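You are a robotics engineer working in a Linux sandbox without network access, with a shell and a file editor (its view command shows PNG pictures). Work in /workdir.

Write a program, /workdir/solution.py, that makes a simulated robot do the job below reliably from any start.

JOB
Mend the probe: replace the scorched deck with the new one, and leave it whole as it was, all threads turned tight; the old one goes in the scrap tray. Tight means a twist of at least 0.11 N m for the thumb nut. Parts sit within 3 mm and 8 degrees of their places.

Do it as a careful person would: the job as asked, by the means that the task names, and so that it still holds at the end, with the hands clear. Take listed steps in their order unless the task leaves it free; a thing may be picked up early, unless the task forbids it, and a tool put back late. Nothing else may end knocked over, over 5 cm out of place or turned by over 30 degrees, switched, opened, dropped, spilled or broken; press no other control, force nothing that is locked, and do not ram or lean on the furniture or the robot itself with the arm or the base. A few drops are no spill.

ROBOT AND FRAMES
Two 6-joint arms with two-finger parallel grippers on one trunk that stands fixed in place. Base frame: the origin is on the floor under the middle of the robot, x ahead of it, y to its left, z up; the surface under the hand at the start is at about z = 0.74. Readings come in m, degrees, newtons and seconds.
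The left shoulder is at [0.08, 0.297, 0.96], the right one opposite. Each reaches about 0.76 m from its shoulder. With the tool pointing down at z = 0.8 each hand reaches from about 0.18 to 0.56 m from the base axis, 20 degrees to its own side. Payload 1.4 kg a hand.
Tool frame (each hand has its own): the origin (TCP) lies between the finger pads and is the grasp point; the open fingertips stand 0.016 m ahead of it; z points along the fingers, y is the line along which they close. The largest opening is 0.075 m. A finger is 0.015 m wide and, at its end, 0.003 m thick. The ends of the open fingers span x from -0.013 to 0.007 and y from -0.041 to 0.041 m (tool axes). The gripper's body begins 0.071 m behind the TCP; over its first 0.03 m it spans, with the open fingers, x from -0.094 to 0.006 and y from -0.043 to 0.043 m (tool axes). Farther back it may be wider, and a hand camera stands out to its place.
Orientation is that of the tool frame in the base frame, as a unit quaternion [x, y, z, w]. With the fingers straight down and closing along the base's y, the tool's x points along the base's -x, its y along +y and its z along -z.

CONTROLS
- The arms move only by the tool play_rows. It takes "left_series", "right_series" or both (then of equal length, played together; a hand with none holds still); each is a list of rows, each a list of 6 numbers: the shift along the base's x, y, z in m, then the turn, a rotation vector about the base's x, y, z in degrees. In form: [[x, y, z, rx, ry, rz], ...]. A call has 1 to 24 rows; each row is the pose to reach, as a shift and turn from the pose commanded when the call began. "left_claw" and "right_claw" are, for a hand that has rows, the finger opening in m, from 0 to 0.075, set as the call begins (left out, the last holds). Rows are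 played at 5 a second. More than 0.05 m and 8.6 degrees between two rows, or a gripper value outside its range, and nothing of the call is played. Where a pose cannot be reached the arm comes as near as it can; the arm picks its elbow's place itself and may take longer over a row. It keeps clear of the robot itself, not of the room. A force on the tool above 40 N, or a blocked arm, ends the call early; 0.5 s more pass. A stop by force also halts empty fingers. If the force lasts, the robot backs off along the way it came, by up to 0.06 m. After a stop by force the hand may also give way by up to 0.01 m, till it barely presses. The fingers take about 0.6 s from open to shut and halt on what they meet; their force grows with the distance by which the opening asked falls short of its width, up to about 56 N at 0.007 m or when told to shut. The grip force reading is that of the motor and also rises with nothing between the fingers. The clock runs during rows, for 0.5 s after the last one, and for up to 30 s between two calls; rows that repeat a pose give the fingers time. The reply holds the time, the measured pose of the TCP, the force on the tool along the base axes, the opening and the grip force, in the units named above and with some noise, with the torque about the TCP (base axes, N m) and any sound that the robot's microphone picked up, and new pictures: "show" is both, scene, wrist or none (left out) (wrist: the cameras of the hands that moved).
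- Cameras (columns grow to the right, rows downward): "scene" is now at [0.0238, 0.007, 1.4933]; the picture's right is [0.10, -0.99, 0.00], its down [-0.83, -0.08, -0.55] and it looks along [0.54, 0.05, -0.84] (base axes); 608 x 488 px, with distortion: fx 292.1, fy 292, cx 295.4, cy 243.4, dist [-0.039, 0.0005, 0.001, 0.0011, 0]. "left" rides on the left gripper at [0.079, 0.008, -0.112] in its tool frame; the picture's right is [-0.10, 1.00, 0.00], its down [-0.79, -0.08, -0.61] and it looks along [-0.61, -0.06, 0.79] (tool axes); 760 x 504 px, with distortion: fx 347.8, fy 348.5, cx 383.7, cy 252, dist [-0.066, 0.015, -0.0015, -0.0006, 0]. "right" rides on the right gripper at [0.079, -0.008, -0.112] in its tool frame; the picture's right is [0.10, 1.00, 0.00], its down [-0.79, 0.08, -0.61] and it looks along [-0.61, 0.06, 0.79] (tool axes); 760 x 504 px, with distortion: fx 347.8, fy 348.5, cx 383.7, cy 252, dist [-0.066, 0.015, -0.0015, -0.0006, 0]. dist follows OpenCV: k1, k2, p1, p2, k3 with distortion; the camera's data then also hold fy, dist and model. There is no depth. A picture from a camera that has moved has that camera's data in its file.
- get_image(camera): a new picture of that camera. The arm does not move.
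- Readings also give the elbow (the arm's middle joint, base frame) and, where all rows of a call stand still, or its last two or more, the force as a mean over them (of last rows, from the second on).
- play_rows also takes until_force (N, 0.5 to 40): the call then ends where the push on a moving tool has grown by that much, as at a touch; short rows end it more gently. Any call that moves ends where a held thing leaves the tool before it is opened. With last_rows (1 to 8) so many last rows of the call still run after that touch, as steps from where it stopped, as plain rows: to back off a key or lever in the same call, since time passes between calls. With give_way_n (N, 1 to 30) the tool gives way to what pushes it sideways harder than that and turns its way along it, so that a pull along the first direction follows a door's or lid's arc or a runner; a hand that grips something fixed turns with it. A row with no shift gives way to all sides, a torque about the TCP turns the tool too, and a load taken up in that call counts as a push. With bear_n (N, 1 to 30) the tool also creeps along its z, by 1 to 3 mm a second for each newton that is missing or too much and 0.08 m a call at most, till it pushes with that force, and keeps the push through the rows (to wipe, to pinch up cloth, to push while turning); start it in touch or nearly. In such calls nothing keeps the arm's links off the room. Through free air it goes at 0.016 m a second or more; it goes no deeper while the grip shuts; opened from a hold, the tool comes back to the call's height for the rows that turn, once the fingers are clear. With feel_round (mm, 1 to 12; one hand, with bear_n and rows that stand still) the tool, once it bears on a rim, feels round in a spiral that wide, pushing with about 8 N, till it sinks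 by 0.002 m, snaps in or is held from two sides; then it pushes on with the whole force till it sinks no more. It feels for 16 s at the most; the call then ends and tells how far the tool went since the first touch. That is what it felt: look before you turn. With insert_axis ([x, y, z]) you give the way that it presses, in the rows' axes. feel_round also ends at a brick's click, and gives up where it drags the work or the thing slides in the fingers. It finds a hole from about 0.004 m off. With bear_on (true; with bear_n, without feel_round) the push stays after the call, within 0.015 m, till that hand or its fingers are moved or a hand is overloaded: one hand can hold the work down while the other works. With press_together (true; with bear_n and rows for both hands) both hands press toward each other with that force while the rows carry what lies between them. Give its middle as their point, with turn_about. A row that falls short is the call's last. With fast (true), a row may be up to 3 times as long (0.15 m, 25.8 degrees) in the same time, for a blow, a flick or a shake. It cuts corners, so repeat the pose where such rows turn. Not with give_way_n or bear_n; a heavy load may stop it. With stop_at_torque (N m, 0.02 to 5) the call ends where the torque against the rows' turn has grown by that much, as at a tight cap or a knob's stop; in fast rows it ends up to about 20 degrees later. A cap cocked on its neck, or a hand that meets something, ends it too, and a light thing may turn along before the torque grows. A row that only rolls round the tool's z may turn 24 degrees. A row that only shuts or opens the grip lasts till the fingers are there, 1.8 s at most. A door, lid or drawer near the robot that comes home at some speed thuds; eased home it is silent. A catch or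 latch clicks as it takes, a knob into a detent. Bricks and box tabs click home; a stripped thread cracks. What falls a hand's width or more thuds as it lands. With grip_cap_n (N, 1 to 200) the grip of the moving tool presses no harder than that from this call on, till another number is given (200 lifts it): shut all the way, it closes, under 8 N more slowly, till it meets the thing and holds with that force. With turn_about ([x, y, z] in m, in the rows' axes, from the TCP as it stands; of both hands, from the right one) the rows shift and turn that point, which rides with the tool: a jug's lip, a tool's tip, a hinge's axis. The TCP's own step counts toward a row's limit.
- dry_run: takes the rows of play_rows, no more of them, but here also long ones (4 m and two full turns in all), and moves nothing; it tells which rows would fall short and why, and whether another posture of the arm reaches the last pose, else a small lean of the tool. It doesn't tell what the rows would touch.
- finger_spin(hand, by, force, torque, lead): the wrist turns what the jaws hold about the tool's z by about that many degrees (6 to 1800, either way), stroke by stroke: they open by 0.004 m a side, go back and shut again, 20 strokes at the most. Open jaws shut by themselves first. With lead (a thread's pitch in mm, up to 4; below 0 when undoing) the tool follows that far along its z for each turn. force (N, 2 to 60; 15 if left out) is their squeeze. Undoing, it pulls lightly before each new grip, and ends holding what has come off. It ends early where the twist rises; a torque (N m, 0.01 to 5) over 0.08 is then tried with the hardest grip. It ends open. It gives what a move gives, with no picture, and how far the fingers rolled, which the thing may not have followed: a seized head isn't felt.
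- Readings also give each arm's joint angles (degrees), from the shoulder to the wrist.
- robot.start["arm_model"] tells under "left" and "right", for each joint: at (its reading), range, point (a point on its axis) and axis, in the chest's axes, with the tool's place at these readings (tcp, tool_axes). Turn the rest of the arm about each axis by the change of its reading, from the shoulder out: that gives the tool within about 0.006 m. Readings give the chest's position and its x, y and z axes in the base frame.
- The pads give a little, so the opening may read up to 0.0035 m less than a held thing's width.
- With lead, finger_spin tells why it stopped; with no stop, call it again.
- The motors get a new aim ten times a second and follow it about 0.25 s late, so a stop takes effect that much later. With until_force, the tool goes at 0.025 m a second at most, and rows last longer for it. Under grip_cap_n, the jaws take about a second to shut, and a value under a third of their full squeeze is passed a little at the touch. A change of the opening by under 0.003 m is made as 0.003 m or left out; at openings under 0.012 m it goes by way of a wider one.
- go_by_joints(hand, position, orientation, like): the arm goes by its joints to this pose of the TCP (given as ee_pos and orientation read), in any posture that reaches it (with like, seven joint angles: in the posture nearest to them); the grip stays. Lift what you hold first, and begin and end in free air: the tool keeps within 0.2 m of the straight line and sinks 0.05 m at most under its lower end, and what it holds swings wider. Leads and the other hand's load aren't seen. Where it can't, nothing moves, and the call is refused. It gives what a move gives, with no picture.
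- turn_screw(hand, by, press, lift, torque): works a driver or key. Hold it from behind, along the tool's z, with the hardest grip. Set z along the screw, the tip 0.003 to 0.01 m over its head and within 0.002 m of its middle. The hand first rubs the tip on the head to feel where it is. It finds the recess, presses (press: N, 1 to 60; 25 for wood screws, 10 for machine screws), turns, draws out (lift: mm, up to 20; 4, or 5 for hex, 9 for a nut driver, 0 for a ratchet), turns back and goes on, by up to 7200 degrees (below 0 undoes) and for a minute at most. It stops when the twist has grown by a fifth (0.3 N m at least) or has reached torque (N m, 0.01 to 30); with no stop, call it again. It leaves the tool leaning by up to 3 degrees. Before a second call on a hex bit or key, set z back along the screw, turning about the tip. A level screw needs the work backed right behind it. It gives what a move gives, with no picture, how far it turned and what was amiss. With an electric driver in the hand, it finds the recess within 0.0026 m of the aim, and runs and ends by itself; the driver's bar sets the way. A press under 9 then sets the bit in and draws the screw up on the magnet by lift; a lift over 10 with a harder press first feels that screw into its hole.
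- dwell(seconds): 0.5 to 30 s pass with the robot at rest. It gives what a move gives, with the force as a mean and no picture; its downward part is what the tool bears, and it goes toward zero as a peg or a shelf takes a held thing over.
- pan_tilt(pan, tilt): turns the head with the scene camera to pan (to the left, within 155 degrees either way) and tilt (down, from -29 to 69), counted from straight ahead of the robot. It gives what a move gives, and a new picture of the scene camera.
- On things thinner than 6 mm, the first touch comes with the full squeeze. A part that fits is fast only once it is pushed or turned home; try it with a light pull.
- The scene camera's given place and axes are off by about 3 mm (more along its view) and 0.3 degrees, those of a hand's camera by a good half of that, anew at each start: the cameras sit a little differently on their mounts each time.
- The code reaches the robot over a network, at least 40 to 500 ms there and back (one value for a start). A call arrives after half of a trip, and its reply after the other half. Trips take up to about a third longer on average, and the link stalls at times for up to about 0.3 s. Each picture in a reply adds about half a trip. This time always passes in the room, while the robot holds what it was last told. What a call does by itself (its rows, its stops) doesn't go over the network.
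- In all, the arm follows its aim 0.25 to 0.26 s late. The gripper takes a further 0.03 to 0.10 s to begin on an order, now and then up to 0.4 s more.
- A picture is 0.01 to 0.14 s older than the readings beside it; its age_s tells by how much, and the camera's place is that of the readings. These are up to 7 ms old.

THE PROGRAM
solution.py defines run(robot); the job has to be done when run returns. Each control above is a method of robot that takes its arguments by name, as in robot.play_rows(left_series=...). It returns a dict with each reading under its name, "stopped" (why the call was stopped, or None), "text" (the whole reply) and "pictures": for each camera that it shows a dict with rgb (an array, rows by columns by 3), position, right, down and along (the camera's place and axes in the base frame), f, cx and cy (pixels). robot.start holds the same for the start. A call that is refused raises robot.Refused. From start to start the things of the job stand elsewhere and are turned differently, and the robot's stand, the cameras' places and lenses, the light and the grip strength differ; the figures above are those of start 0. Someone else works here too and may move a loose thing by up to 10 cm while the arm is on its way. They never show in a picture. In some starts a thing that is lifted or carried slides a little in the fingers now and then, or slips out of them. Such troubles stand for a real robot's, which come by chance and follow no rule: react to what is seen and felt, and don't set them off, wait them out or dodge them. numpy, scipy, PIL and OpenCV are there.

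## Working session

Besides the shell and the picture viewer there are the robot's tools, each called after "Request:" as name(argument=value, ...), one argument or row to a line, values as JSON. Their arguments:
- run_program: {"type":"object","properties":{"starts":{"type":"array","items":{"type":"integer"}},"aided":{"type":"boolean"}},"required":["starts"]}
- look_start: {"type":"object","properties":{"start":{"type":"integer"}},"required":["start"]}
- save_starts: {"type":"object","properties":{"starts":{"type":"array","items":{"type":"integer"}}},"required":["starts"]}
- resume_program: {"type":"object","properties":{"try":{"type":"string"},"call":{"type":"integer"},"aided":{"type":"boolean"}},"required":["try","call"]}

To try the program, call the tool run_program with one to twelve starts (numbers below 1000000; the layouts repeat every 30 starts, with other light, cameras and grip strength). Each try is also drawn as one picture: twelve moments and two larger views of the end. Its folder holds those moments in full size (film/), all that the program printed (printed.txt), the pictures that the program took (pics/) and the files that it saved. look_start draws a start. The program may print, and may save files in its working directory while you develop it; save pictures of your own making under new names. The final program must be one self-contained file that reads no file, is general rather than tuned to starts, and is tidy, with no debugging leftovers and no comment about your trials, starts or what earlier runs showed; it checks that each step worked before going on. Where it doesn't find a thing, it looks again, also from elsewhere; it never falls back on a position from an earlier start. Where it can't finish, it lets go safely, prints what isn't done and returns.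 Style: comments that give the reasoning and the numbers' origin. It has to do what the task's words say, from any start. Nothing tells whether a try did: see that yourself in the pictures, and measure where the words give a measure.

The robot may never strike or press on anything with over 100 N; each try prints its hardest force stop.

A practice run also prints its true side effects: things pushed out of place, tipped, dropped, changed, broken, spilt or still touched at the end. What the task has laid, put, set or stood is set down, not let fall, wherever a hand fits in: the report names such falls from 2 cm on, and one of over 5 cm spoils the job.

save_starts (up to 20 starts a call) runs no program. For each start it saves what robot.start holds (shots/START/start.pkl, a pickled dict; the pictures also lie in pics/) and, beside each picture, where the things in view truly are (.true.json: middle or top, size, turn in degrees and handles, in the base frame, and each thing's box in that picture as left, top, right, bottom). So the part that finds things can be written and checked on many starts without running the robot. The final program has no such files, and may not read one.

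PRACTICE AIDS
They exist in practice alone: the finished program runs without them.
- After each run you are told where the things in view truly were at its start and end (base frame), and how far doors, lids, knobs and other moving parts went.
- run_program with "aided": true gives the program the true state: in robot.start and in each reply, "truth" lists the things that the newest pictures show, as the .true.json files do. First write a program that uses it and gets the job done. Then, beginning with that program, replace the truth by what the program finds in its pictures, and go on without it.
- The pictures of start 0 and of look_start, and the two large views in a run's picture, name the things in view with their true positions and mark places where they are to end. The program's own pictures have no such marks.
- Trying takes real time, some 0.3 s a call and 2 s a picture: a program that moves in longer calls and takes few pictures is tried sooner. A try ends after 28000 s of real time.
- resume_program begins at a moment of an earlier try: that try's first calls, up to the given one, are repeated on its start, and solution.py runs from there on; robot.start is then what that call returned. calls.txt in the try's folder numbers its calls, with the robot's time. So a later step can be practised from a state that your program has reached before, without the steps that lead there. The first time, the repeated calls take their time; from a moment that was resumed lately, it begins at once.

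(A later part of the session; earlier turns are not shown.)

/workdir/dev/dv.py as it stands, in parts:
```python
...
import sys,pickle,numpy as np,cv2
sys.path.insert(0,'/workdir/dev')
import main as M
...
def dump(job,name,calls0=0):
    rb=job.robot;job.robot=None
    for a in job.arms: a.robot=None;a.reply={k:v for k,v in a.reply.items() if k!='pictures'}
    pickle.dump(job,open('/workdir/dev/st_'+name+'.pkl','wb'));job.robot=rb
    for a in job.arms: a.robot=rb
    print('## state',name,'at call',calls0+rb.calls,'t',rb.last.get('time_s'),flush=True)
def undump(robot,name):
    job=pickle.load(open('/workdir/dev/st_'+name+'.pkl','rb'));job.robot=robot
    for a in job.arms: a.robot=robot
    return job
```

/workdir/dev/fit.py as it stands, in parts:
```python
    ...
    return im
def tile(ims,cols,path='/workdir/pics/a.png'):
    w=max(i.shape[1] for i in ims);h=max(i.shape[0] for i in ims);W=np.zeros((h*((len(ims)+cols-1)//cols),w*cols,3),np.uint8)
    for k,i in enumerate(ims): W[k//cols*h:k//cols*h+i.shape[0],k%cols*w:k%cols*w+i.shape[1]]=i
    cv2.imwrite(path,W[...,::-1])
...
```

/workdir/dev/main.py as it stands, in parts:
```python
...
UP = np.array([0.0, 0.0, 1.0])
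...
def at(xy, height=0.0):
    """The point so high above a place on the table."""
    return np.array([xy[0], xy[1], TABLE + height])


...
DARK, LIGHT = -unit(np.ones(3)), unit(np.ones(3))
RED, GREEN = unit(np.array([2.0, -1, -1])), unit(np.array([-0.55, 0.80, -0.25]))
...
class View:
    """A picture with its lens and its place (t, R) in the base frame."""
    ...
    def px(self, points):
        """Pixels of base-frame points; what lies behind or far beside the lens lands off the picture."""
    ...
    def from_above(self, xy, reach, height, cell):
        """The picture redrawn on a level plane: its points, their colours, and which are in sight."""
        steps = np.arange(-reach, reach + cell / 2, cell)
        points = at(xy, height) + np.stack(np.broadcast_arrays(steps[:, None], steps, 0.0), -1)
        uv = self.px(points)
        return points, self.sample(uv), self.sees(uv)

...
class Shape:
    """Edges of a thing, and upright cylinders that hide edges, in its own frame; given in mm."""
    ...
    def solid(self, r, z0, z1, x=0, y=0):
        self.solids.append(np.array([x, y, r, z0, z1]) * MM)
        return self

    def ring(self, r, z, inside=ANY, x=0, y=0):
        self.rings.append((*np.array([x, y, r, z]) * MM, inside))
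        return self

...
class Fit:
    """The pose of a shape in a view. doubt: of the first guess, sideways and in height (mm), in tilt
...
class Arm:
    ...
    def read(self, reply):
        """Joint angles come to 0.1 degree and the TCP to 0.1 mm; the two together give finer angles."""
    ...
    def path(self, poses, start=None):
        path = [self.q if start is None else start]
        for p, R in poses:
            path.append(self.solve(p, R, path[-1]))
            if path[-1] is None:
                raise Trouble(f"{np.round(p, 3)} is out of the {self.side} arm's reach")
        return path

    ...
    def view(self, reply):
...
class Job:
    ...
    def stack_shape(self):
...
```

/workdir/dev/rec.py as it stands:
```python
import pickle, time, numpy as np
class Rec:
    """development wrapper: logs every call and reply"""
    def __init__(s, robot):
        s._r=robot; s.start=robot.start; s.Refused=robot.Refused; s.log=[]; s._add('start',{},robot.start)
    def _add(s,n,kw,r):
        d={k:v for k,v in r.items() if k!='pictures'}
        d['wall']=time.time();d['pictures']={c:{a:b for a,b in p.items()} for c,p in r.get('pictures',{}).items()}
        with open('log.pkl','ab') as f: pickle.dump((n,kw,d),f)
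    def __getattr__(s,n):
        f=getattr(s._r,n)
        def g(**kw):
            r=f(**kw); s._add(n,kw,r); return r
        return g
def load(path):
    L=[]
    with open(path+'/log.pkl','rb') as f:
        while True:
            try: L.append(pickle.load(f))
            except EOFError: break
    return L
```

Request:
run_program(
  starts=[7,8,10,11,12,14,24,25],
  aided=true,
)

```text
start 7: the program ran to its end; ended at 147 s after 84 calls; force stops 0; side effects: none; picture: runs/020_start7/film.png
truly, at the start (base frame, m): probe base middle [0.454, 0.276, 0.802], turned -84.0 degrees; new deck middle [0.362, 0.147, 0.749], turned -118.0 degrees; camera deck middle [0.455, 0.276, 0.797], turned -84.0 degrees; compass deck middle [0.454, 0.276, 0.815], turned -84.0 degrees; radio deck middle [0.454, 0.276, 0.833], turned -84.0 degrees; probe shell middle [0.454, 0.276, 0.806], turned -84.0 degrees; probe lid middle [0.455, 0.276, 0.847], turned -84.0 degrees; thumb nut middle [0.454, 0.276, 0.859], turned -84.0 degrees; scorched deck middle [0.455, 0.276, 0.779], turned -84.0 degrees; scrap tray top [0.55, 0.06, 0.744], turned -90.0 degrees; scrap tray middle [0.55, 0.06, 0.752], turned -90.0 degrees; main spar middle [0.54, 0.547, 0.759], turned 0.0 degrees; rear spar middle [0.54, 0.583, 0.758], turned 0.0 degrees; servo rib middle [0.468, 0.644, 0.761], turned -90.0 degrees
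truly, at the end (base frame, m): probe base middle [0.454, 0.276, 0.802], turned -84.0 degrees; new deck middle [0.362, 0.147, 0.749], turned -125.0 degrees; camera deck middle [0.455, 0.276, 0.797], turned -84.0 degrees; compass deck middle [0.454, 0.276, 0.815], turned -84.0 degrees; radio deck middle [0.454, 0.276, 0.833], turned -84.0 degrees; probe shell middle [0.454, 0.276, 0.806], turned -84.0 degrees; probe lid middle [0.455, 0.276, 0.847], turned -84.0 degrees; thumb nut middle [0.454, 0.276, 0.859], turned -84.0 degrees; scorched deck middle [0.455, 0.276, 0.779], turned -84.0 degrees; scrap tray top [0.55, 0.06, 0.744], turned -90.0 degrees; scrap tray middle [0.55, 0.06, 0.752], turned -90.0 degrees; leaflet middle [0.749, 0.298, 0.873], turned -83.0 degrees; main spar middle [0.54, 0.547, 0.759], turned 0.0 degrees
0 0 t 24.1 [3.42 7.79 8.98] 0 [0.36, 0.15, 0.799] 0.049 None
0 1 t 27.8 [ 2.52 -2.93  8.83] 0 [0.268, 0.327, 0.93] 0.049 None
0 2 t 30.2 [4.14 8.21 8.4 ] 1 [0.36, 0.149, 0.8] 0.049 None
0 3 t 33.8 [ 2.11 -3.23  8.52] 1 [0.268, 0.328, 0.933] 0.049 None
0 4 t 36.3 [3.88 7.48 8.45] 0 [0.362, 0.146, 0.799] 0.049 None
0 5 t 40.1 [ 2.61 -3.04  7.82] 0 [0.269, 0.33, 0.931] 0.049 None
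0 6 t 42.6 [3.58 7.88 8.28] 1 [0.363, 0.147, 0.799] 0.049 None
0 7 t 46.4 [ 1.81 -3.06  8.05] 1 [0.268, 0.327, 0.934] 0.049 None
placed MOVED new deck [0.36 0.14 0.74] [0.361, 0.145, 0.749] -120.0 0 t 53.7
1 0 t 71.5 [3.95 8.19 8.2 ] 0 [0.361, 0.148, 0.801] 0.0488 None
1 1 t 75.3 [ 2.38 -3.33  7.86] 0 [0.269, 0.327, 0.933] 0.0488 None
1 2 t 77.8 [4.05 7.19 7.34] 1 [0.36, 0.147, 0.799] 0.0488 None
1 3 t 81.4 [ 2.41 -2.86  7.17] 0 [0.267, 0.329, 0.933] 0.0488 None
1 4 t 83.9 [4.75 7.62 7.62] 0 [0.36, 0.146, 0.802] 0.0488 None
1 5 t 87.7 [ 2.65 -3.49  7.33] 0 [0.268, 0.329, 0.932] 0.0488 None
1 6 t 90.2 [5.12 8.11 7.06] 0 [0.36, 0.148, 0.801] 0.0488 None
1 7 t 94.0 [ 2.3  -3.38  7.49] 0 [0.268, 0.328, 0.932] 0.0488 None
placed MOVED new deck [0.36 0.14 0.74] [0.361, 0.145, 0.749] -122.0 0 t 101.3
2 0 t 117.8 [3.07 7.21 9.09] 0 [0.36, 0.148, 0.801] 0.0488 None
2 1 t 121.2 [ 1.91 -3.02  7.77] 0 [0.269, 0.329, 0.934] 0.0488 None
2 2 t 123.7 [3.88 8.06 7.64] 0 [0.362, 0.147, 0.803] 0.0488 None
2 3 t 127.3 [ 2.02 -3.31  7.93] 0 [0.268, 0.328, 0.933] 0.0488 None
2 4 t 129.8 [3.5  7.89 8.17] 0 [0.36, 0.147, 0.802] 0.0488 None
2 5 t 133.4 [ 2.36 -3.61  8.3 ] 0 [0.269, 0.328, 0.934] 0.0488 None
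2 6 t 135.8 [3.64 7.69 8.17] 0 [0.359, 0.149, 0.801] 0.0488 None
2 7 t 139.4 [ 1.79 -3.32  7.73] 0 [0.268, 0.33, 0.936] 0.0488 None
placed MOVED new deck [0.36 0.14 0.74] [0.362, 0.147, 0.749] -125.0 0 t 146.9

start 8: the program ran to its end; ended at 162 s after 85 calls; force stops 0; side effects: none; picture: runs/020_start8/film.png
truly, at the start (base frame, m): probe base middle [0.461, 0.229, 0.802], turned -179.0 degrees; new deck middle [0.301, 0.181, 0.749], turned -120.0 degrees; camera deck middle [0.461, 0.229, 0.797], turned -179.0 degrees; compass deck middle [0.461, 0.229, 0.815], turned -179.0 degrees; radio deck middle [0.461, 0.229, 0.833], turned -179.0 degrees; probe shell middle [0.461, 0.229, 0.806], turned -179.0 degrees; probe lid middle [0.461, 0.229, 0.847], turned -179.0 degrees; thumb nut middle [0.461, 0.229, 0.859], turned -179.0 degrees; scorched deck middle [0.461, 0.229, 0.779], turned -179.0 degrees; scrap tray top [0.585, 0.107, 0.744], turned 88.0 degrees; scrap tray middle [0.585, 0.107, 0.752], turned 88.0 degrees; main spar middle [0.59, 0.497, 0.759], turned 0.0 degrees; rear spar middle [0.59, 0.533, 0.758], turned 0.0 degrees
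truly, at the end (base frame, m): new deck middle [0.297, 0.186, 0.749], turned -119.0 degrees; compass deck middle [0.461, 0.229, 0.815], turned -179.0 degrees; radio deck middle [0.461, 0.229, 0.833], turned -179.0 degrees; probe shell middle [0.461, 0.229, 0.806], turned -179.0 degrees; probe lid middle [0.461, 0.229, 0.847], turned -179.0 degrees; scrap tray top [0.585, 0.107, 0.744], turned 88.0 degrees; scrap tray middle [0.585, 0.107, 0.752], turned 88.0 degrees; main spar middle [0.59, 0.497, 0.759], turned 0.0 degrees; rear spar middle [0.59, 0.533, 0.758], turned 0.0 degrees; spar rest middle [0.59, 0.515, 0.747], turned 0.0 degrees
0 0 t 27.0 [-0.64 -1.36  8.27] 0 [0.303, 0.18, 0.801] 0.0488 None
placed MOVED new deck [0.3  0.18 0.74] [0.299, 0.182, 0.749] -120.0 0 t 57.8
1 0 t 78.8 [-1.29 -1.45  7.86] 0 [0.302, 0.181, 0.801] 0.0488 None
2 0 t 131.1 [ 0.19 -1.11  8.04] 0 [0.299, 0.183, 0.801] 0.049 None

start 10: the program ran to its end; ended at 158 s after 71 calls; force stops 0; side effects: none; picture: runs/020_start10/film.png
truly, at the start (base frame, m): probe base middle [0.559, 0.286, 0.802], turned -137.0 degrees; new deck middle [0.4, 0.199, 0.749], turned -44.0 degrees; camera deck middle [0.559, 0.286, 0.797], turned -137.0 degrees; compass deck middle [0.559, 0.286, 0.815], turned -137.0 degrees; radio deck middle [0.559, 0.286, 0.833], turned -137.0 degrees; probe shell middle [0.559, 0.286, 0.806], turned -137.0 degrees; probe lid middle [0.559, 0.286, 0.847], turned -137.0 degrees; thumb nut middle [0.559, 0.286, 0.859], turned -137.0 degrees; scorched deck middle [0.559, 0.286, 0.779], turned -137.0 degrees; scrap tray top [0.496, -0.015, 0.744], turned -175.0 degrees; scrap tray middle [0.496, -0.015, 0.752], turned -175.0 degrees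; main spar middle [0.59, 0.497, 0.759], turned 0.0 degrees; rear spar middle [0.59, 0.533, 0.758], turned 0.0 degrees; servo rib middle [0.518, 0.594, 0.761], turned -90.0 degrees; spar rest middle [0.59, 0.515, 0.747], turned 0.0 degrees; wing rib middle [0.517, 0.647, 0.76], turned -90.0 degrees
truly, at the end (base frame, m): probe base middle [0.559, 0.286, 0.802], turned -137.0 degrees; new deck middle [0.456, 0.21, 0.749], turned -46.0 degrees; camera deck middle [0.559, 0.286, 0.797], turned -137.0 degrees; compass deck middle [0.559, 0.286, 0.815], turned -137.0 degrees; radio deck middle [0.559, 0.286, 0.833], turned -137.0 degrees; probe shell middle [0.559, 0.286, 0.806], turned -137.0 degrees; probe lid middle [0.559, 0.286, 0.847], turned -137.0 degrees; thumb nut middle [0.559, 0.286, 0.859], turned -137.0 degrees; scorched deck middle [0.559, 0.286, 0.779], turned -137.0 degrees; scrap tray top [0.496, -0.015, 0.744], turned -175.0 degrees; scrap tray middle [0.496, -0.015, 0.752], turned -175.0 degrees; leaflet middle [0.773, 0.204, 0.873], turned -85.0 degrees; rear spar middle [0.59, 0.533, 0.758], turned 0.0 degrees; servo rib middle [0.518, 0.594, 0.761], turned -90.0 degrees; wing rib middle [0.517, 0.647, 0.76], turned -90.0 degrees
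the new deck is not in sight
pick MOVED new deck [0.4, 0.199, 0.749] [0.459, 0.203, 0.749] -45.0 0 t 21.5
1 0 t 50.6 [1.86 2.83 7.91] 0 [0.46, 0.204, 0.8] 0.049 None
1 1 t 55.8 [ 3.15 -2.86  6.92] 0 [0.266, 0.327, 0.933] 0.049 None
1 2 t 58.8 [3.1  4.74 6.38] 0 [0.459, 0.206, 0.804] 0.049 None
1 3 t 64.0 [ 2.97 -2.27  7.01] 0 [0.266, 0.328, 0.933] 0.049 None
1 4 t 67.0 [2.17 4.84 7.29] 0 [0.459, 0.205, 0.803] 0.049 None
1 5 t 72.0 [ 2.73 -2.71  7.6 ] 0 [0.267, 0.329, 0.933] 0.049 None
1 6 t 75.0 [2.58 4.82 6.81] 0 [0.458, 0.206, 0.803] 0.049 None
1 7 t 80.1 [ 2.83 -2.61  7.43] 0 [0.266, 0.328, 0.933] 0.049 None
placed MOVED new deck [0.46 0.2  0.74] [0.459, 0.206, 0.749] -46.0 0 t 90.0
2 0 t 118.6 [0.3  3.42 7.71] 1 [0.46, 0.207, 0.8] 0.0489 None
2 1 t 123.8 [ 0.82 -2.75  7.71] 0 [0.269, 0.328, 0.933] 0.0489 None
2 2 t 126.8 [0.87 4.25 6.48] 1 [0.461, 0.207, 0.805] 0.0489 None
2 3 t 131.8 [ 1.05 -2.49  7.29] 0 [0.269, 0.328, 0.933] 0.0489 None
2 4 t 134.8 [1.01 5.2  6.59] 1 [0.461, 0.209, 0.804] 0.0489 None
2 5 t 139.8 [ 0.42 -2.71  7.28] 1 [0.269, 0.329, 0.933] 0.0489 None
2 6 t 142.8 [1.54 5.32 6.31] 0 [0.458, 0.21, 0.803] 0.0489 None
2 7 t 147.9 [ 0.99 -2.81  7.93] 0 [0.269, 0.328, 0.932] 0.0489 None
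placed MOVED new deck [0.46 0.2  0.74] [0.456, 0.21, 0.749] -46.0 0 t 157.5

start 11: the program ran to its end; ended at 128 s after 70 calls; force stops 0; side effects: none; picture: runs/020_start11/film.png
truly, at the start (base frame, m): probe base middle [0.498, 0.262, 0.802], turned -56.0 degrees; new deck middle [0.396, 0.298, 0.749], turned 33.0 degrees; camera deck middle [0.498, 0.262, 0.797], turned -56.0 degrees; compass deck middle [0.498, 0.262, 0.815], turned -56.0 degrees; radio deck middle [0.498, 0.262, 0.833], turned -56.0 degrees; probe shell middle [0.498, 0.262, 0.806], turned -56.0 degrees; probe lid middle [0.498, 0.262, 0.847], turned -56.0 degrees; thumb nut middle [0.498, 0.262, 0.859], turned -56.0 degrees; scorched deck middle [0.498, 0.262, 0.779], turned -56.0 degrees; scrap tray top [0.55, 0.06, 0.744], turned -90.0 degrees; main spar middle [0.54, 0.547, 0.759], turned 0.0 degrees; rear spar middle [0.54, 0.583, 0.758], turned 0.0 degrees; scrap tray middle [0.55, 0.06, 0.752], turned -90.0 degrees; spar rest middle [0.54, 0.565, 0.747], turned 0.0 degrees; servo rib middle [0.468, 0.644, 0.761], turned -90.0 degrees; wing rib middle [0.467, 0.697, 0.76], turned -90.0 degrees
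truly, at the end (base frame, m): probe base middle [0.582, 0.291, 0.769], turned -74.0 degrees; new deck middle [0.393, 0.298, 0.749], turned 32.0 degrees; camera deck middle [0.578, 0.29, 0.769], turned -74.0 degrees; compass deck middle [0.595, 0.294, 0.769], turned -74.0 degrees; radio deck middle [0.612, 0.299, 0.769], turned -74.0 degrees; probe shell middle [0.586, 0.292, 0.769], turned -74.0 degrees; probe lid middle [0.626, 0.303, 0.769], turned -74.0 degrees; scrap tray top [0.55, 0.06, 0.744], turned -90.0 degrees; main spar middle [0.54, 0.547, 0.759], turned 0.0 degrees; scrap tray middle [0.55, 0.06, 0.752], turned -90.0 degrees; spar rest middle [0.54, 0.565, 0.747], turned 0.0 degrees; rear spar middle [0.54, 0.583, 0.758], turned 0.0 degrees; leaflet middle [0.746, 0.237, 0.873], turned -85.0 degrees; wing rib middle [0.467, 0.697, 0.76], turned -90.0 degrees; rib holder middle [0.472, 0.705, 0.748], turned -90.0 degrees; wing rib middle [0.472, 0.734, 0.762], turned -90.0 degrees
the fingers missed the new deck
pick MOVED probe base [0.498, 0.262, 0.802] [0.558, 0.27, 0.799] -51.0 54 t 34.6
pick MOVED camera deck [0.498, 0.262, 0.797] [0.554, 0.269, 0.796] -52.0 55 t 34.6
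pick MOVED compass deck [0.498, 0.262, 0.815] [0.568, 0.272, 0.807] -52.0 55 t 34.6
pick MOVED radio deck [0.498, 0.262, 0.833] [0.583, 0.276, 0.817] -51.0 55 t 34.6
pick MOVED probe shell [0.498, 0.262, 0.806] [0.561, 0.271, 0.802] -51.0 54 t 34.6
pick MOVED probe lid [0.498, 0.262, 0.847] [0.594, 0.279, 0.825] -51.0 54 t 34.6
pick MOVED thumb nut [0.498, 0.262, 0.859] [0.603, 0.281, 0.833] -51.0 54 t 34.6
pick MOVED scorched deck [0.498, 0.262, 0.779] [0.54, 0.265, 0.786] -52.0 54 t 34.6
approach MOVED probe base [0.558, 0.27, 0.799] [0.582, 0.291, 0.769] -74.0 90 t 38.2
approach MOVED camera deck [0.554, 0.269, 0.796] [0.578, 0.29, 0.769] -74.0 90 t 38.2
approach MOVED compass deck [0.568, 0.272, 0.807] [0.595, 0.294, 0.769] -74.0 90 t 38.2
approach MOVED radio deck [0.583, 0.276, 0.817] [0.612, 0.299, 0.769] -74.0 90 t 38.2
approach MOVED probe shell [0.561, 0.271, 0.802] [0.586, 0.292, 0.769] -74.0 90 t 38.2
approach MOVED probe lid [0.594, 0.279, 0.825] [0.626, 0.303, 0.769] -74.0 90 t 38.2
approach MOVED thumb nut [0.603, 0.281, 0.833] [0.637, 0.306, 0.769] -74.0 90 t 38.2
approach MOVED scorched deck [0.54, 0.265, 0.786] [0.56, 0.285, 0.769] -74.0 90 t 38.2
approach MOVED leaflet [0.736, 0.236, 0.873] [0.746, 0.237, 0.873] -85.0 0 t 38.2
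1 0 t 52.6 [1.16 1.5  7.89] 0 [0.395, 0.298, 0.8] 0.0487 None
placed MOVED new deck [0.4  0.3  0.74] [0.395, 0.298, 0.749] 33.0 0 t 81.3
2 0 t 99.1 [0.18 0.78 8.07] 0 [0.394, 0.297, 0.8] 0.0487 None
placed MOVED new deck [0.4  0.3  0.74] [0.393, 0.298, 0.749] 32.0 0 t 127.6

start 12: the program ran to its end; ended at 117 s after 65 calls; force stops 0; side effects: none; picture: runs/020_start12/film.png
truly, at the start (base frame, m): probe base middle [0.542, 0.29, 0.802], turned -44.0 degrees; new deck middle [0.361, 0.133, 0.749], turned -140.0 degrees; camera deck middle [0.542, 0.29, 0.797], turned -44.0 degrees; compass deck middle [0.542, 0.29, 0.815], turned -44.0 degrees; radio deck middle [0.542, 0.29, 0.833], turned -44.0 degrees; probe shell middle [0.542, 0.29, 0.806], turned -44.0 degrees; probe lid middle [0.542, 0.29, 0.847], turned -44.0 degrees; thumb nut middle [0.542, 0.29, 0.859], turned -44.0 degrees; scorched deck middle [0.542, 0.29, 0.779], turned -44.0 degrees; scrap tray top [0.544, 0.084, 0.744], turned 51.0 degrees; scrap tray middle [0.544, 0.084, 0.752], turned 51.0 degrees
truly, at the end (base frame, m): probe base middle [0.542, 0.29, 0.802], turned -44.0 degrees; new deck middle [0.338, 0.19, 0.749], turned -140.0 degrees; camera deck middle [0.542, 0.29, 0.797], turned -44.0 degrees; compass deck middle [0.542, 0.29, 0.815], turned -44.0 degrees; radio deck middle [0.542, 0.29, 0.833], turned -44.0 degrees; probe shell middle [0.542, 0.29, 0.806], turned -44.0 degrees; scorched deck middle [0.542, 0.29, 0.779], turned -44.0 degrees; scrap tray top [0.544, 0.084, 0.744], turned 51.0 degrees; scrap tray middle [0.544, 0.084, 0.752], turned 51.0 degrees; leaflet middle [0.769, 0.159, 0.873], turned -92.0 degrees
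the new deck is not in sight
pick MOVED new deck [0.361, 0.133, 0.749] [0.337, 0.187, 0.749] -139.0 0 t 18.6
1 0 t 37.2 [1.01 2.66 8.1 ] 0 [0.336, 0.189, 0.801] 0.0486 None
1 1 t 41.0 [ 0.73 -4.39  8.95] 0 [0.27, 0.326, 0.931] 0.0486 None
1 2 t 43.2 [2.01 4.37 7.35] 0 [0.337, 0.189, 0.803] 0.0486 None
1 3 t 46.8 [ 0.83 -5.13  8.46] 0 [0.268, 0.325, 0.932] 0.0486 None
1 4 t 49.0 [1.64 3.79 8.17] 0 [0.336, 0.188, 0.8] 0.0486 None
1 5 t 52.8 [ 1.12 -4.52  8.57] 0 [0.269, 0.326, 0.933] 0.0486 None
1 6 t 55.0 [1.02 3.38 7.22] 1 [0.334, 0.187, 0.801] 0.0486 None
1 7 t 58.7 [ 1.   -4.26  8.97] 0 [0.268, 0.327, 0.931] 0.0486 None
placed MOVED new deck [0.34 0.18 0.74] [0.336, 0.188, 0.749] -140.0 0 t 66.5
2 0 t 87.7 [2.62 2.5  7.8 ] 1 [0.335, 0.19, 0.802] 0.0488 None
2 1 t 91.4 [ 3.18 -4.39  8.93] 0 [0.268, 0.326, 0.932] 0.0488 None
2 2 t 93.6 [3.77 4.72 7.35] 2 [0.335, 0.193, 0.8] 0.0486 None
2 3 t 97.4 [ 2.35 -4.44  8.07] 1 [0.266, 0.327, 0.931] 0.0486 None
2 4 t 99.7 [2.85 4.47 7.68] 4 [0.338, 0.19, 0.8] 0.0486 None
2 5 t 103.4 [ 2.85 -5.02  8.43] 4 [0.268, 0.325, 0.933] 0.0486 None
2 6 t 105.7 [3.19 4.44 7.5 ] 4 [0.337, 0.189, 0.803] 0.0486 None
2 7 t 109.2 [ 3.01 -4.68  8.35] 4 [0.265, 0.326, 0.932] 0.0486 None
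placed MOVED new deck [0.34 0.19 0.74] [0.338, 0.19, 0.749] -140.0 0 t 116.9

start 14: the program ran to its end; ended at 89 s after 43 calls; force stops 0; side effects: probe lid is still touched; picture: runs/020_start14/film.png
truly, at the start (base frame, m): probe base middle [0.521, 0.164, 0.802], turned -34.0 degrees; new deck middle [0.419, 0.236, 0.749], turned -148.0 degrees; camera deck middle [0.521, 0.164, 0.797], turned -34.0 degrees; compass deck middle [0.521, 0.164, 0.815], turned -34.0 degrees; radio deck middle [0.521, 0.164, 0.833], turned -34.0 degrees; probe shell middle [0.521, 0.164, 0.806], turned -34.0 degrees; probe lid middle [0.521, 0.164, 0.847], turned -34.0 degrees; thumb nut middle [0.521, 0.164, 0.859], turned -34.0 degrees; scorched deck middle [0.521, 0.164, 0.779], turned -34.0 degrees; scrap tray top [0.55, 0.01, 0.744], turned -90.0 degrees; main spar middle [0.54, 0.497, 0.759], turned 0.0 degrees; scrap tray middle [0.55, 0.01, 0.752], turned -90.0 degrees; rear spar middle [0.54, 0.533, 0.758], turned 0.0 degrees; spar rest middle [0.54, 0.515, 0.747], turned 0.0 degrees; servo rib middle [0.468, 0.594, 0.761], turned -90.0 degrees
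truly, at the end (base frame, m): probe base middle [0.544, 0.17, 0.807], turned -42.0 degrees; new deck middle [0.419, 0.236, 0.749], turned -148.0 degrees; camera deck middle [0.543, 0.169, 0.803], turned -42.0 degrees; compass deck middle [0.548, 0.17, 0.82], turned -42.0 degrees; radio deck middle [0.553, 0.172, 0.837], turned -42.0 degrees; probe shell middle [0.546, 0.17, 0.811], turned -42.0 degrees; probe lid middle [0.557, 0.173, 0.85], turned -42.0 degrees; thumb nut middle [0.56, 0.174, 0.862], turned -42.0 degrees; scorched deck middle [0.538, 0.168, 0.785], turned -42.0 degrees; scrap tray top [0.55, 0.01, 0.744], turned -90.0 degrees; scrap tray middle [0.55, 0.01, 0.752], turned -90.0 degrees; leaflet middle [0.766, 0.087, 0.873], turned -88.0 degrees; wing rib middle [0.467, 0.647, 0.76], turned -90.0 degrees; rib holder middle [0.472, 0.655, 0.748], turned -90.0 degrees
the fingers missed the new deck
the fingers missed the new deck
pick MOVED probe base [0.523, 0.163, 0.802] [0.54, 0.167, 0.807] -38.0 14 t 60.9
pick MOVED camera deck [0.523, 0.163, 0.797] [0.539, 0.167, 0.802] -38.0 14 t 60.9
pick MOVED compass deck [0.523, 0.163, 0.815] [0.543, 0.168, 0.82] -38.0 14 t 60.9
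pick MOVED radio deck [0.523, 0.163, 0.833] [0.547, 0.168, 0.837] -38.0 14 t 60.9
pick MOVED probe shell [0.523, 0.163, 0.806] [0.541, 0.167, 0.811] -37.0 14 t 60.9
pick MOVED probe lid [0.523, 0.163, 0.847] [0.55, 0.169, 0.851] -37.0 14 t 60.9
pick MOVED thumb nut [0.523, 0.163, 0.859] [0.553, 0.17, 0.862] -38.0 14 t 60.9
pick MOVED scorched deck [0.523, 0.163, 0.779] [0.535, 0.166, 0.785] -38.0 14 t 60.9
approach MOVED probe base [0.54, 0.167, 0.807] [0.525, 0.164, 0.802] -38.0 0 t 64.9
approach MOVED camera deck [0.539, 0.167, 0.802] [0.525, 0.164, 0.797] -38.0 0 t 64.9
approach MOVED compass deck [0.543, 0.168, 0.82] [0.525, 0.163, 0.815] -38.0 1 t 64.9
approach MOVED radio deck [0.547, 0.168, 0.837] [0.525, 0.163, 0.833] -38.0 0 t 64.9
approach MOVED probe shell [0.541, 0.167, 0.811] [0.525, 0.163, 0.806] -38.0 0 t 64.9
approach MOVED probe lid [0.55, 0.169, 0.851] [0.525, 0.163, 0.847] -38.0 0 t 64.9
approach MOVED thumb nut [0.553, 0.17, 0.862] [0.525, 0.164, 0.859] -38.0 0 t 64.9
approach MOVED scorched deck [0.535, 0.166, 0.785] [0.525, 0.164, 0.779] -38.0 0 t 64.9
the fingers missed the new deck
pick MOVED probe base [0.525, 0.164, 0.802] [0.544, 0.167, 0.807] -41.0 15 t 88.3
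pick MOVED camera deck [0.525, 0.164, 0.797] [0.543, 0.167, 0.803] -41.0 16 t 88.3
pick MOVED compass deck [0.525, 0.163, 0.815] [0.547, 0.167, 0.82] -41.0 16 t 88.3
pick MOVED radio deck [0.525, 0.163, 0.833] [0.552, 0.168, 0.837] -41.0 16 t 88.3
pick MOVED probe shell [0.525, 0.163, 0.806] [0.545, 0.167, 0.811] -41.0 15 t 88.3
pick MOVED probe lid [0.525, 0.163, 0.847] [0.556, 0.169, 0.851] -41.0 15 t 88.3
pick MOVED thumb nut [0.525, 0.164, 0.859] [0.559, 0.17, 0.862] -41.0 15 t 88.3
pick MOVED scorched deck [0.525, 0.164, 0.779] [0.538, 0.166, 0.785] -41.0 16 t 88.3

start 24: the program ran to its end; ended at 138 s after 83 calls; force stops 0; side effects: none; picture: runs/020_start24/film.png
truly, at the start (base frame, m): probe base middle [0.553, 0.206, 0.802], turned -108.0 degrees; new deck middle [0.381, 0.178, 0.749], turned 1.0 degrees; camera deck middle [0.553, 0.206, 0.797], turned -108.0 degrees; compass deck middle [0.553, 0.206, 0.815], turned -108.0 degrees; radio deck middle [0.553, 0.206, 0.833], turned -108.0 degrees; probe shell middle [0.553, 0.206, 0.806], turned -108.0 degrees; probe lid middle [0.553, 0.206, 0.847], turned -108.0 degrees; thumb nut middle [0.553, 0.206, 0.859], turned -108.0 degrees; scorched deck middle [0.553, 0.206, 0.779], turned -108.0 degrees; scrap tray top [0.347, 0.053, 0.744], turned -108.0 degrees; scrap tray middle [0.347, 0.053, 0.752], turned -108.0 degrees; main spar middle [0.54, 0.497, 0.759], turned 0.0 degrees; rear spar middle [0.54, 0.533, 0.758], turned 0.0 degrees; spar rest middle [0.54, 0.515, 0.747], turned 0.0 degrees; servo rib middle [0.468, 0.594, 0.761], turned -90.0 degrees
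truly, at the end (base frame, m): new deck middle [0.377, 0.177, 0.749], turned -1.0 degrees; compass deck middle [0.553, 0.206, 0.815], turned -108.0 degrees; radio deck middle [0.553, 0.206, 0.833], turned -108.0 degrees; probe shell middle [0.553, 0.206, 0.806], turned -108.0 degrees; probe lid middle [0.553, 0.206, 0.847], turned -108.0 degrees; thumb nut middle [0.553, 0.206, 0.859], turned -108.0 degrees; scrap tray top [0.347, 0.053, 0.744], turned -108.0 degrees; scrap tray middle [0.347, 0.053, 0.752], turned -108.0 degrees; leaflet middle [0.745, 0.189, 0.873], turned -97.0 degrees; servo rib middle [0.468, 0.594, 0.761], turned -90.0 degrees
0 0 t 22.5 [-0.24  1.95  8.21] 0 [0.38, 0.177, 0.8] 0.0486 None
placed MOVED new deck [0.38 0.18 0.74] [0.379, 0.179, 0.749] 0.0 0 t 50.3
1 0 t 66.2 [-0.6   2.13  7.7 ] 0 [0.378, 0.179, 0.8] 0.0489 None
placed MOVED new deck [0.38 0.18 0.74] [0.378, 0.178, 0.749] 0.0 0 t 94.2
2 0 t 110.1 [-0.7   2.43  7.54] 0 [0.378, 0.178, 0.8] 0.0489 None
placed MOVED new deck [0.38 0.17 0.74] [0.377, 0.177, 0.749] -1.0 0 t 137.7

start 25: the program ran to its end; ended at 169 s after 83 calls; force stops 0; side effects: none; picture: runs/020_start25/film.png
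truly, at the start (base frame, m): probe base middle [0.569, 0.271, 0.802], turned -76.0 degrees; new deck middle [0.313, 0.093, 0.749], turned -15.0 degrees; camera deck middle [0.569, 0.271, 0.797], turned -76.0 degrees; compass deck middle [0.569, 0.271, 0.815], turned -76.0 degrees; radio deck middle [0.569, 0.271, 0.833], turned -76.0 degrees; probe shell middle [0.569, 0.271, 0.806], turned -76.0 degrees; probe lid middle [0.569, 0.271, 0.847], turned -76.0 degrees; thumb nut middle [0.569, 0.271, 0.859], turned -76.0 degrees; scorched deck middle [0.569, 0.271, 0.779], turned -76.0 degrees; scrap tray top [0.55, 0.06, 0.744], turned -90.0 degrees; scrap tray middle [0.55, 0.06, 0.752], turned -90.0 degrees; main spar middle [0.54, 0.547, 0.759], turned 0.0 degrees; rear spar middle [0.54, 0.583, 0.758], turned 0.0 degrees
truly, at the end (base frame, m): new deck middle [0.31, 0.089, 0.749], turned -24.0 degrees; probe lid middle [0.569, 0.271, 0.847], turned -76.0 degrees; thumb nut middle [0.569, 0.271, 0.859], turned -76.0 degrees; scrap tray middle [0.55, 0.06, 0.752], turned -90.0 degrees
0 0 t 26.9 [2.92 9.5  9.4 ] 0 [0.311, 0.094, 0.799] 0.0492 None
0 1 t 31.3 [ 3.29 -0.12  8.71] 1 [0.266, 0.331, 0.931] 0.0492 None
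0 2 t 34.2 [3.51 9.09 9.04] 0 [0.309, 0.093, 0.801] 0.0492 None
0 3 t 38.5 [ 3.76 -0.75  8.56] 1 [0.266, 0.332, 0.932] 0.0492 None
0 4 t 41.4 [2.99 9.4  8.96] 0 [0.31, 0.091, 0.801] 0.0492 None
0 5 t 45.6 [ 3.53 -0.33  9.12] 1 [0.266, 0.329, 0.932] 0.0492 None
0 6 t 48.6 [3.55 9.3  8.32] 0 [0.308, 0.093, 0.801] 0.0492 None
0 7 t 53.1 [ 3.36 -0.48  9.16] 0 [0.268, 0.333, 0.931] 0.0492 None
placed MOVED new deck [0.31 0.08 0.74] [0.312, 0.093, 0.749] -18.0 0 t 61.5
1 0 t 80.2 [1.88 9.64 9.84] 0 [0.311, 0.094, 0.799] 0.0489 None
1 1 t 84.7 [ 2.9  -0.6   9.52] 1 [0.268, 0.33, 0.93] 0.0489 None
1 2 t 87.6 [ 2.98 10.17  8.51] 1 [0.31, 0.092, 0.802] 0.0489 None
1 3 t 91.8 [ 2.99 -0.62  8.92] 1 [0.268, 0.33, 0.931] 0.0489 None
1 4 t 94.7 [3.43 9.64 8.92] 1 [0.309, 0.094, 0.799] 0.0489 None
1 5 t 99.2 [ 2.85 -0.7   9.23] 1 [0.268, 0.33, 0.933] 0.0489 None
1 6 t 102.1 [2.81 9.24 9.24] 1 [0.307, 0.093, 0.8] 0.0489 None
1 7 t 106.5 [ 2.43 -0.75  8.89] 1 [0.269, 0.331, 0.931] 0.0489 None
placed MOVED new deck [0.31 0.08 0.74] [0.311, 0.092, 0.749] -21.0 0 t 114.9
2 0 t 133.6 [ 2.14 10.19  9.23] 0 [0.309, 0.093, 0.799] 0.0489 None
2 1 t 138.1 [ 1.64 -0.03  8.44] 1 [0.27, 0.331, 0.932] 0.0489 None
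2 2 t 141.0 [2.37 9.28 8.73] 0 [0.309, 0.091, 0.8] 0.0489 None
2 3 t 145.5 [ 1.51 -0.44  9.11] 1 [0.268, 0.331, 0.932] 0.0489 None
2 4 t 148.4 [1.68 9.69 8.82] 0 [0.311, 0.089, 0.801] 0.0489 None
2 5 t 152.8 [ 1.91 -1.11  9.37] 1 [0.269, 0.331, 0.932] 0.0489 None
2 6 t 155.7 [1.92 9.87 8.63] 0 [0.309, 0.09, 0.802] 0.0489 None
2 7 t 160.0 [ 2.22 -0.33  8.8 ] 1 [0.268, 0.331, 0.931] 0.0489 None
placed MOVED new deck [0.31 0.08 0.74] [0.31, 0.089, 0.749] -24.0 0 t 168.5
```

```bash
cd /workdir && cat > /tmp/t.py <<'EOF'
import sys; sys.path.insert(0,'/workdir/dev')
from dv import *
ims=[]
for s in (0,2,5,9,13,16,18,22,23,27,31,35):
    st=pickle.load(open(f'/workdir/shots/{s}/start.pkl','rb'));v=View(st['pictures']['scene'])
    P,C,S=v.from_above(np.array([.5,.1]),.55,0,.003)
    im=(C*S[...,None])[::-1,::-1][30:-40].astype(np.uint8).copy();cv2.putText(im,'%d %s'%(s,st['head pan, tilt']),(5,15),0,.5,(255,255,0),1);ims.append(im)
cv2.imwrite('/workdir/pics/a.png',np.vstack([np.hstack(ims[i:i+4]) for i in (0,4,8)])[...,::-1])
EOF
python3 /tmp/t.py
```

```text
(no output)
```

View /workdir/pics/a.png

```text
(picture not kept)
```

```bash
cd /workdir && cat > /tmp/t.py <<'EOF'
import sys; sys.path.insert(0,'/workdir/dev')
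from dv import *
from rec import load
M.log=lambda *a:None
J=undump(None,'26_nut');A=J.arms[0];ims=[];k=0
for n,kw,r in load('/workdir/runs/016_start26')[:26]:
    if 'left' in r['pictures'] and 'left_series' in kw and r['left_opening']>.04:
        A.read(r);v=A.view(r)
        pr=Fit(v,J.stack_shape(),J.base,np.eye(3),(3,2,.5,1));J.base=at(pr.p)
        out=[]
        for sh in (Shape().ring(11.7,126,-RED).ring(2.8,126,DARK),Shape().solid(11.7,112,126).ring(11.7,126).ring(11.7,112).ring(2.8,126),Shape().ring(11.7,126).ring(2.8,126)):
            f=Fit(v,sh,pr.p+.0025*UP,pr.R,(.3,3,.01,.01),(8,3));out.append('%.2f (%.2f)'%((f.p-pr.p)[2]*1e3,f.good))
        print(k,'lid %.2f'%pr.good,out);k+=1
        c=v.px(pr.p+np.array([[0,0,.122]]))[0].astype(int)
        ims.append(cv2.resize((np.clip(v.img[c[1]-55:c[1]+55,c[0]-55:c[0]+55]/255,0,1)**.7*255).astype(np.uint8),None,fx=3,fy=3,interpolation=cv2.INTER_CUBIC))
cv2.imwrite('/workdir/pics/a.png',np.vstack([np.hstack(ims[0:8:2]),np.hstack(ims[7:11])])[...,::-1])
EOF
python3 /tmp/t.py
```

```text
0 lid 0.90 ['5.40 (1.00)', '5.39 (0.81)', '5.39 (1.00)']
1 lid 0.90 ['5.16 (1.00)', '5.25 (0.77)', '5.25 (1.00)']
2 lid 0.90 ['4.78 (1.00)', '4.82 (0.79)', '4.81 (1.00)']
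3 lid 0.95 ['4.26 (1.00)', '4.26 (0.83)', '4.26 (1.00)']
4 lid 0.95 ['3.65 (1.00)', '3.65 (0.77)', '3.64 (1.00)']
5 lid 0.93 ['3.03 (0.98)', '3.06 (0.82)', '3.06 (0.98)']
6 lid 0.94 ['2.58 (0.96)', '2.65 (0.79)', '2.65 (0.98)']
7 lid 0.92 ['2.29 (0.90)', '2.37 (0.74)', '2.36 (0.90)']
8 lid 0.91 ['1.46 (0.94)', '1.51 (0.79)', '1.51 (0.98)']
9 lid 0.93 ['0.98 (0.96)', '0.96 (0.80)', '0.97 (0.98)']
10 lid 0.92 ['0.86 (0.96)', '0.87 (0.80)', '0.88 (0.98)']
11 lid 0.92 ['0.44 (0.98)', '0.46 (0.83)', '0.45 (1.00)']
```

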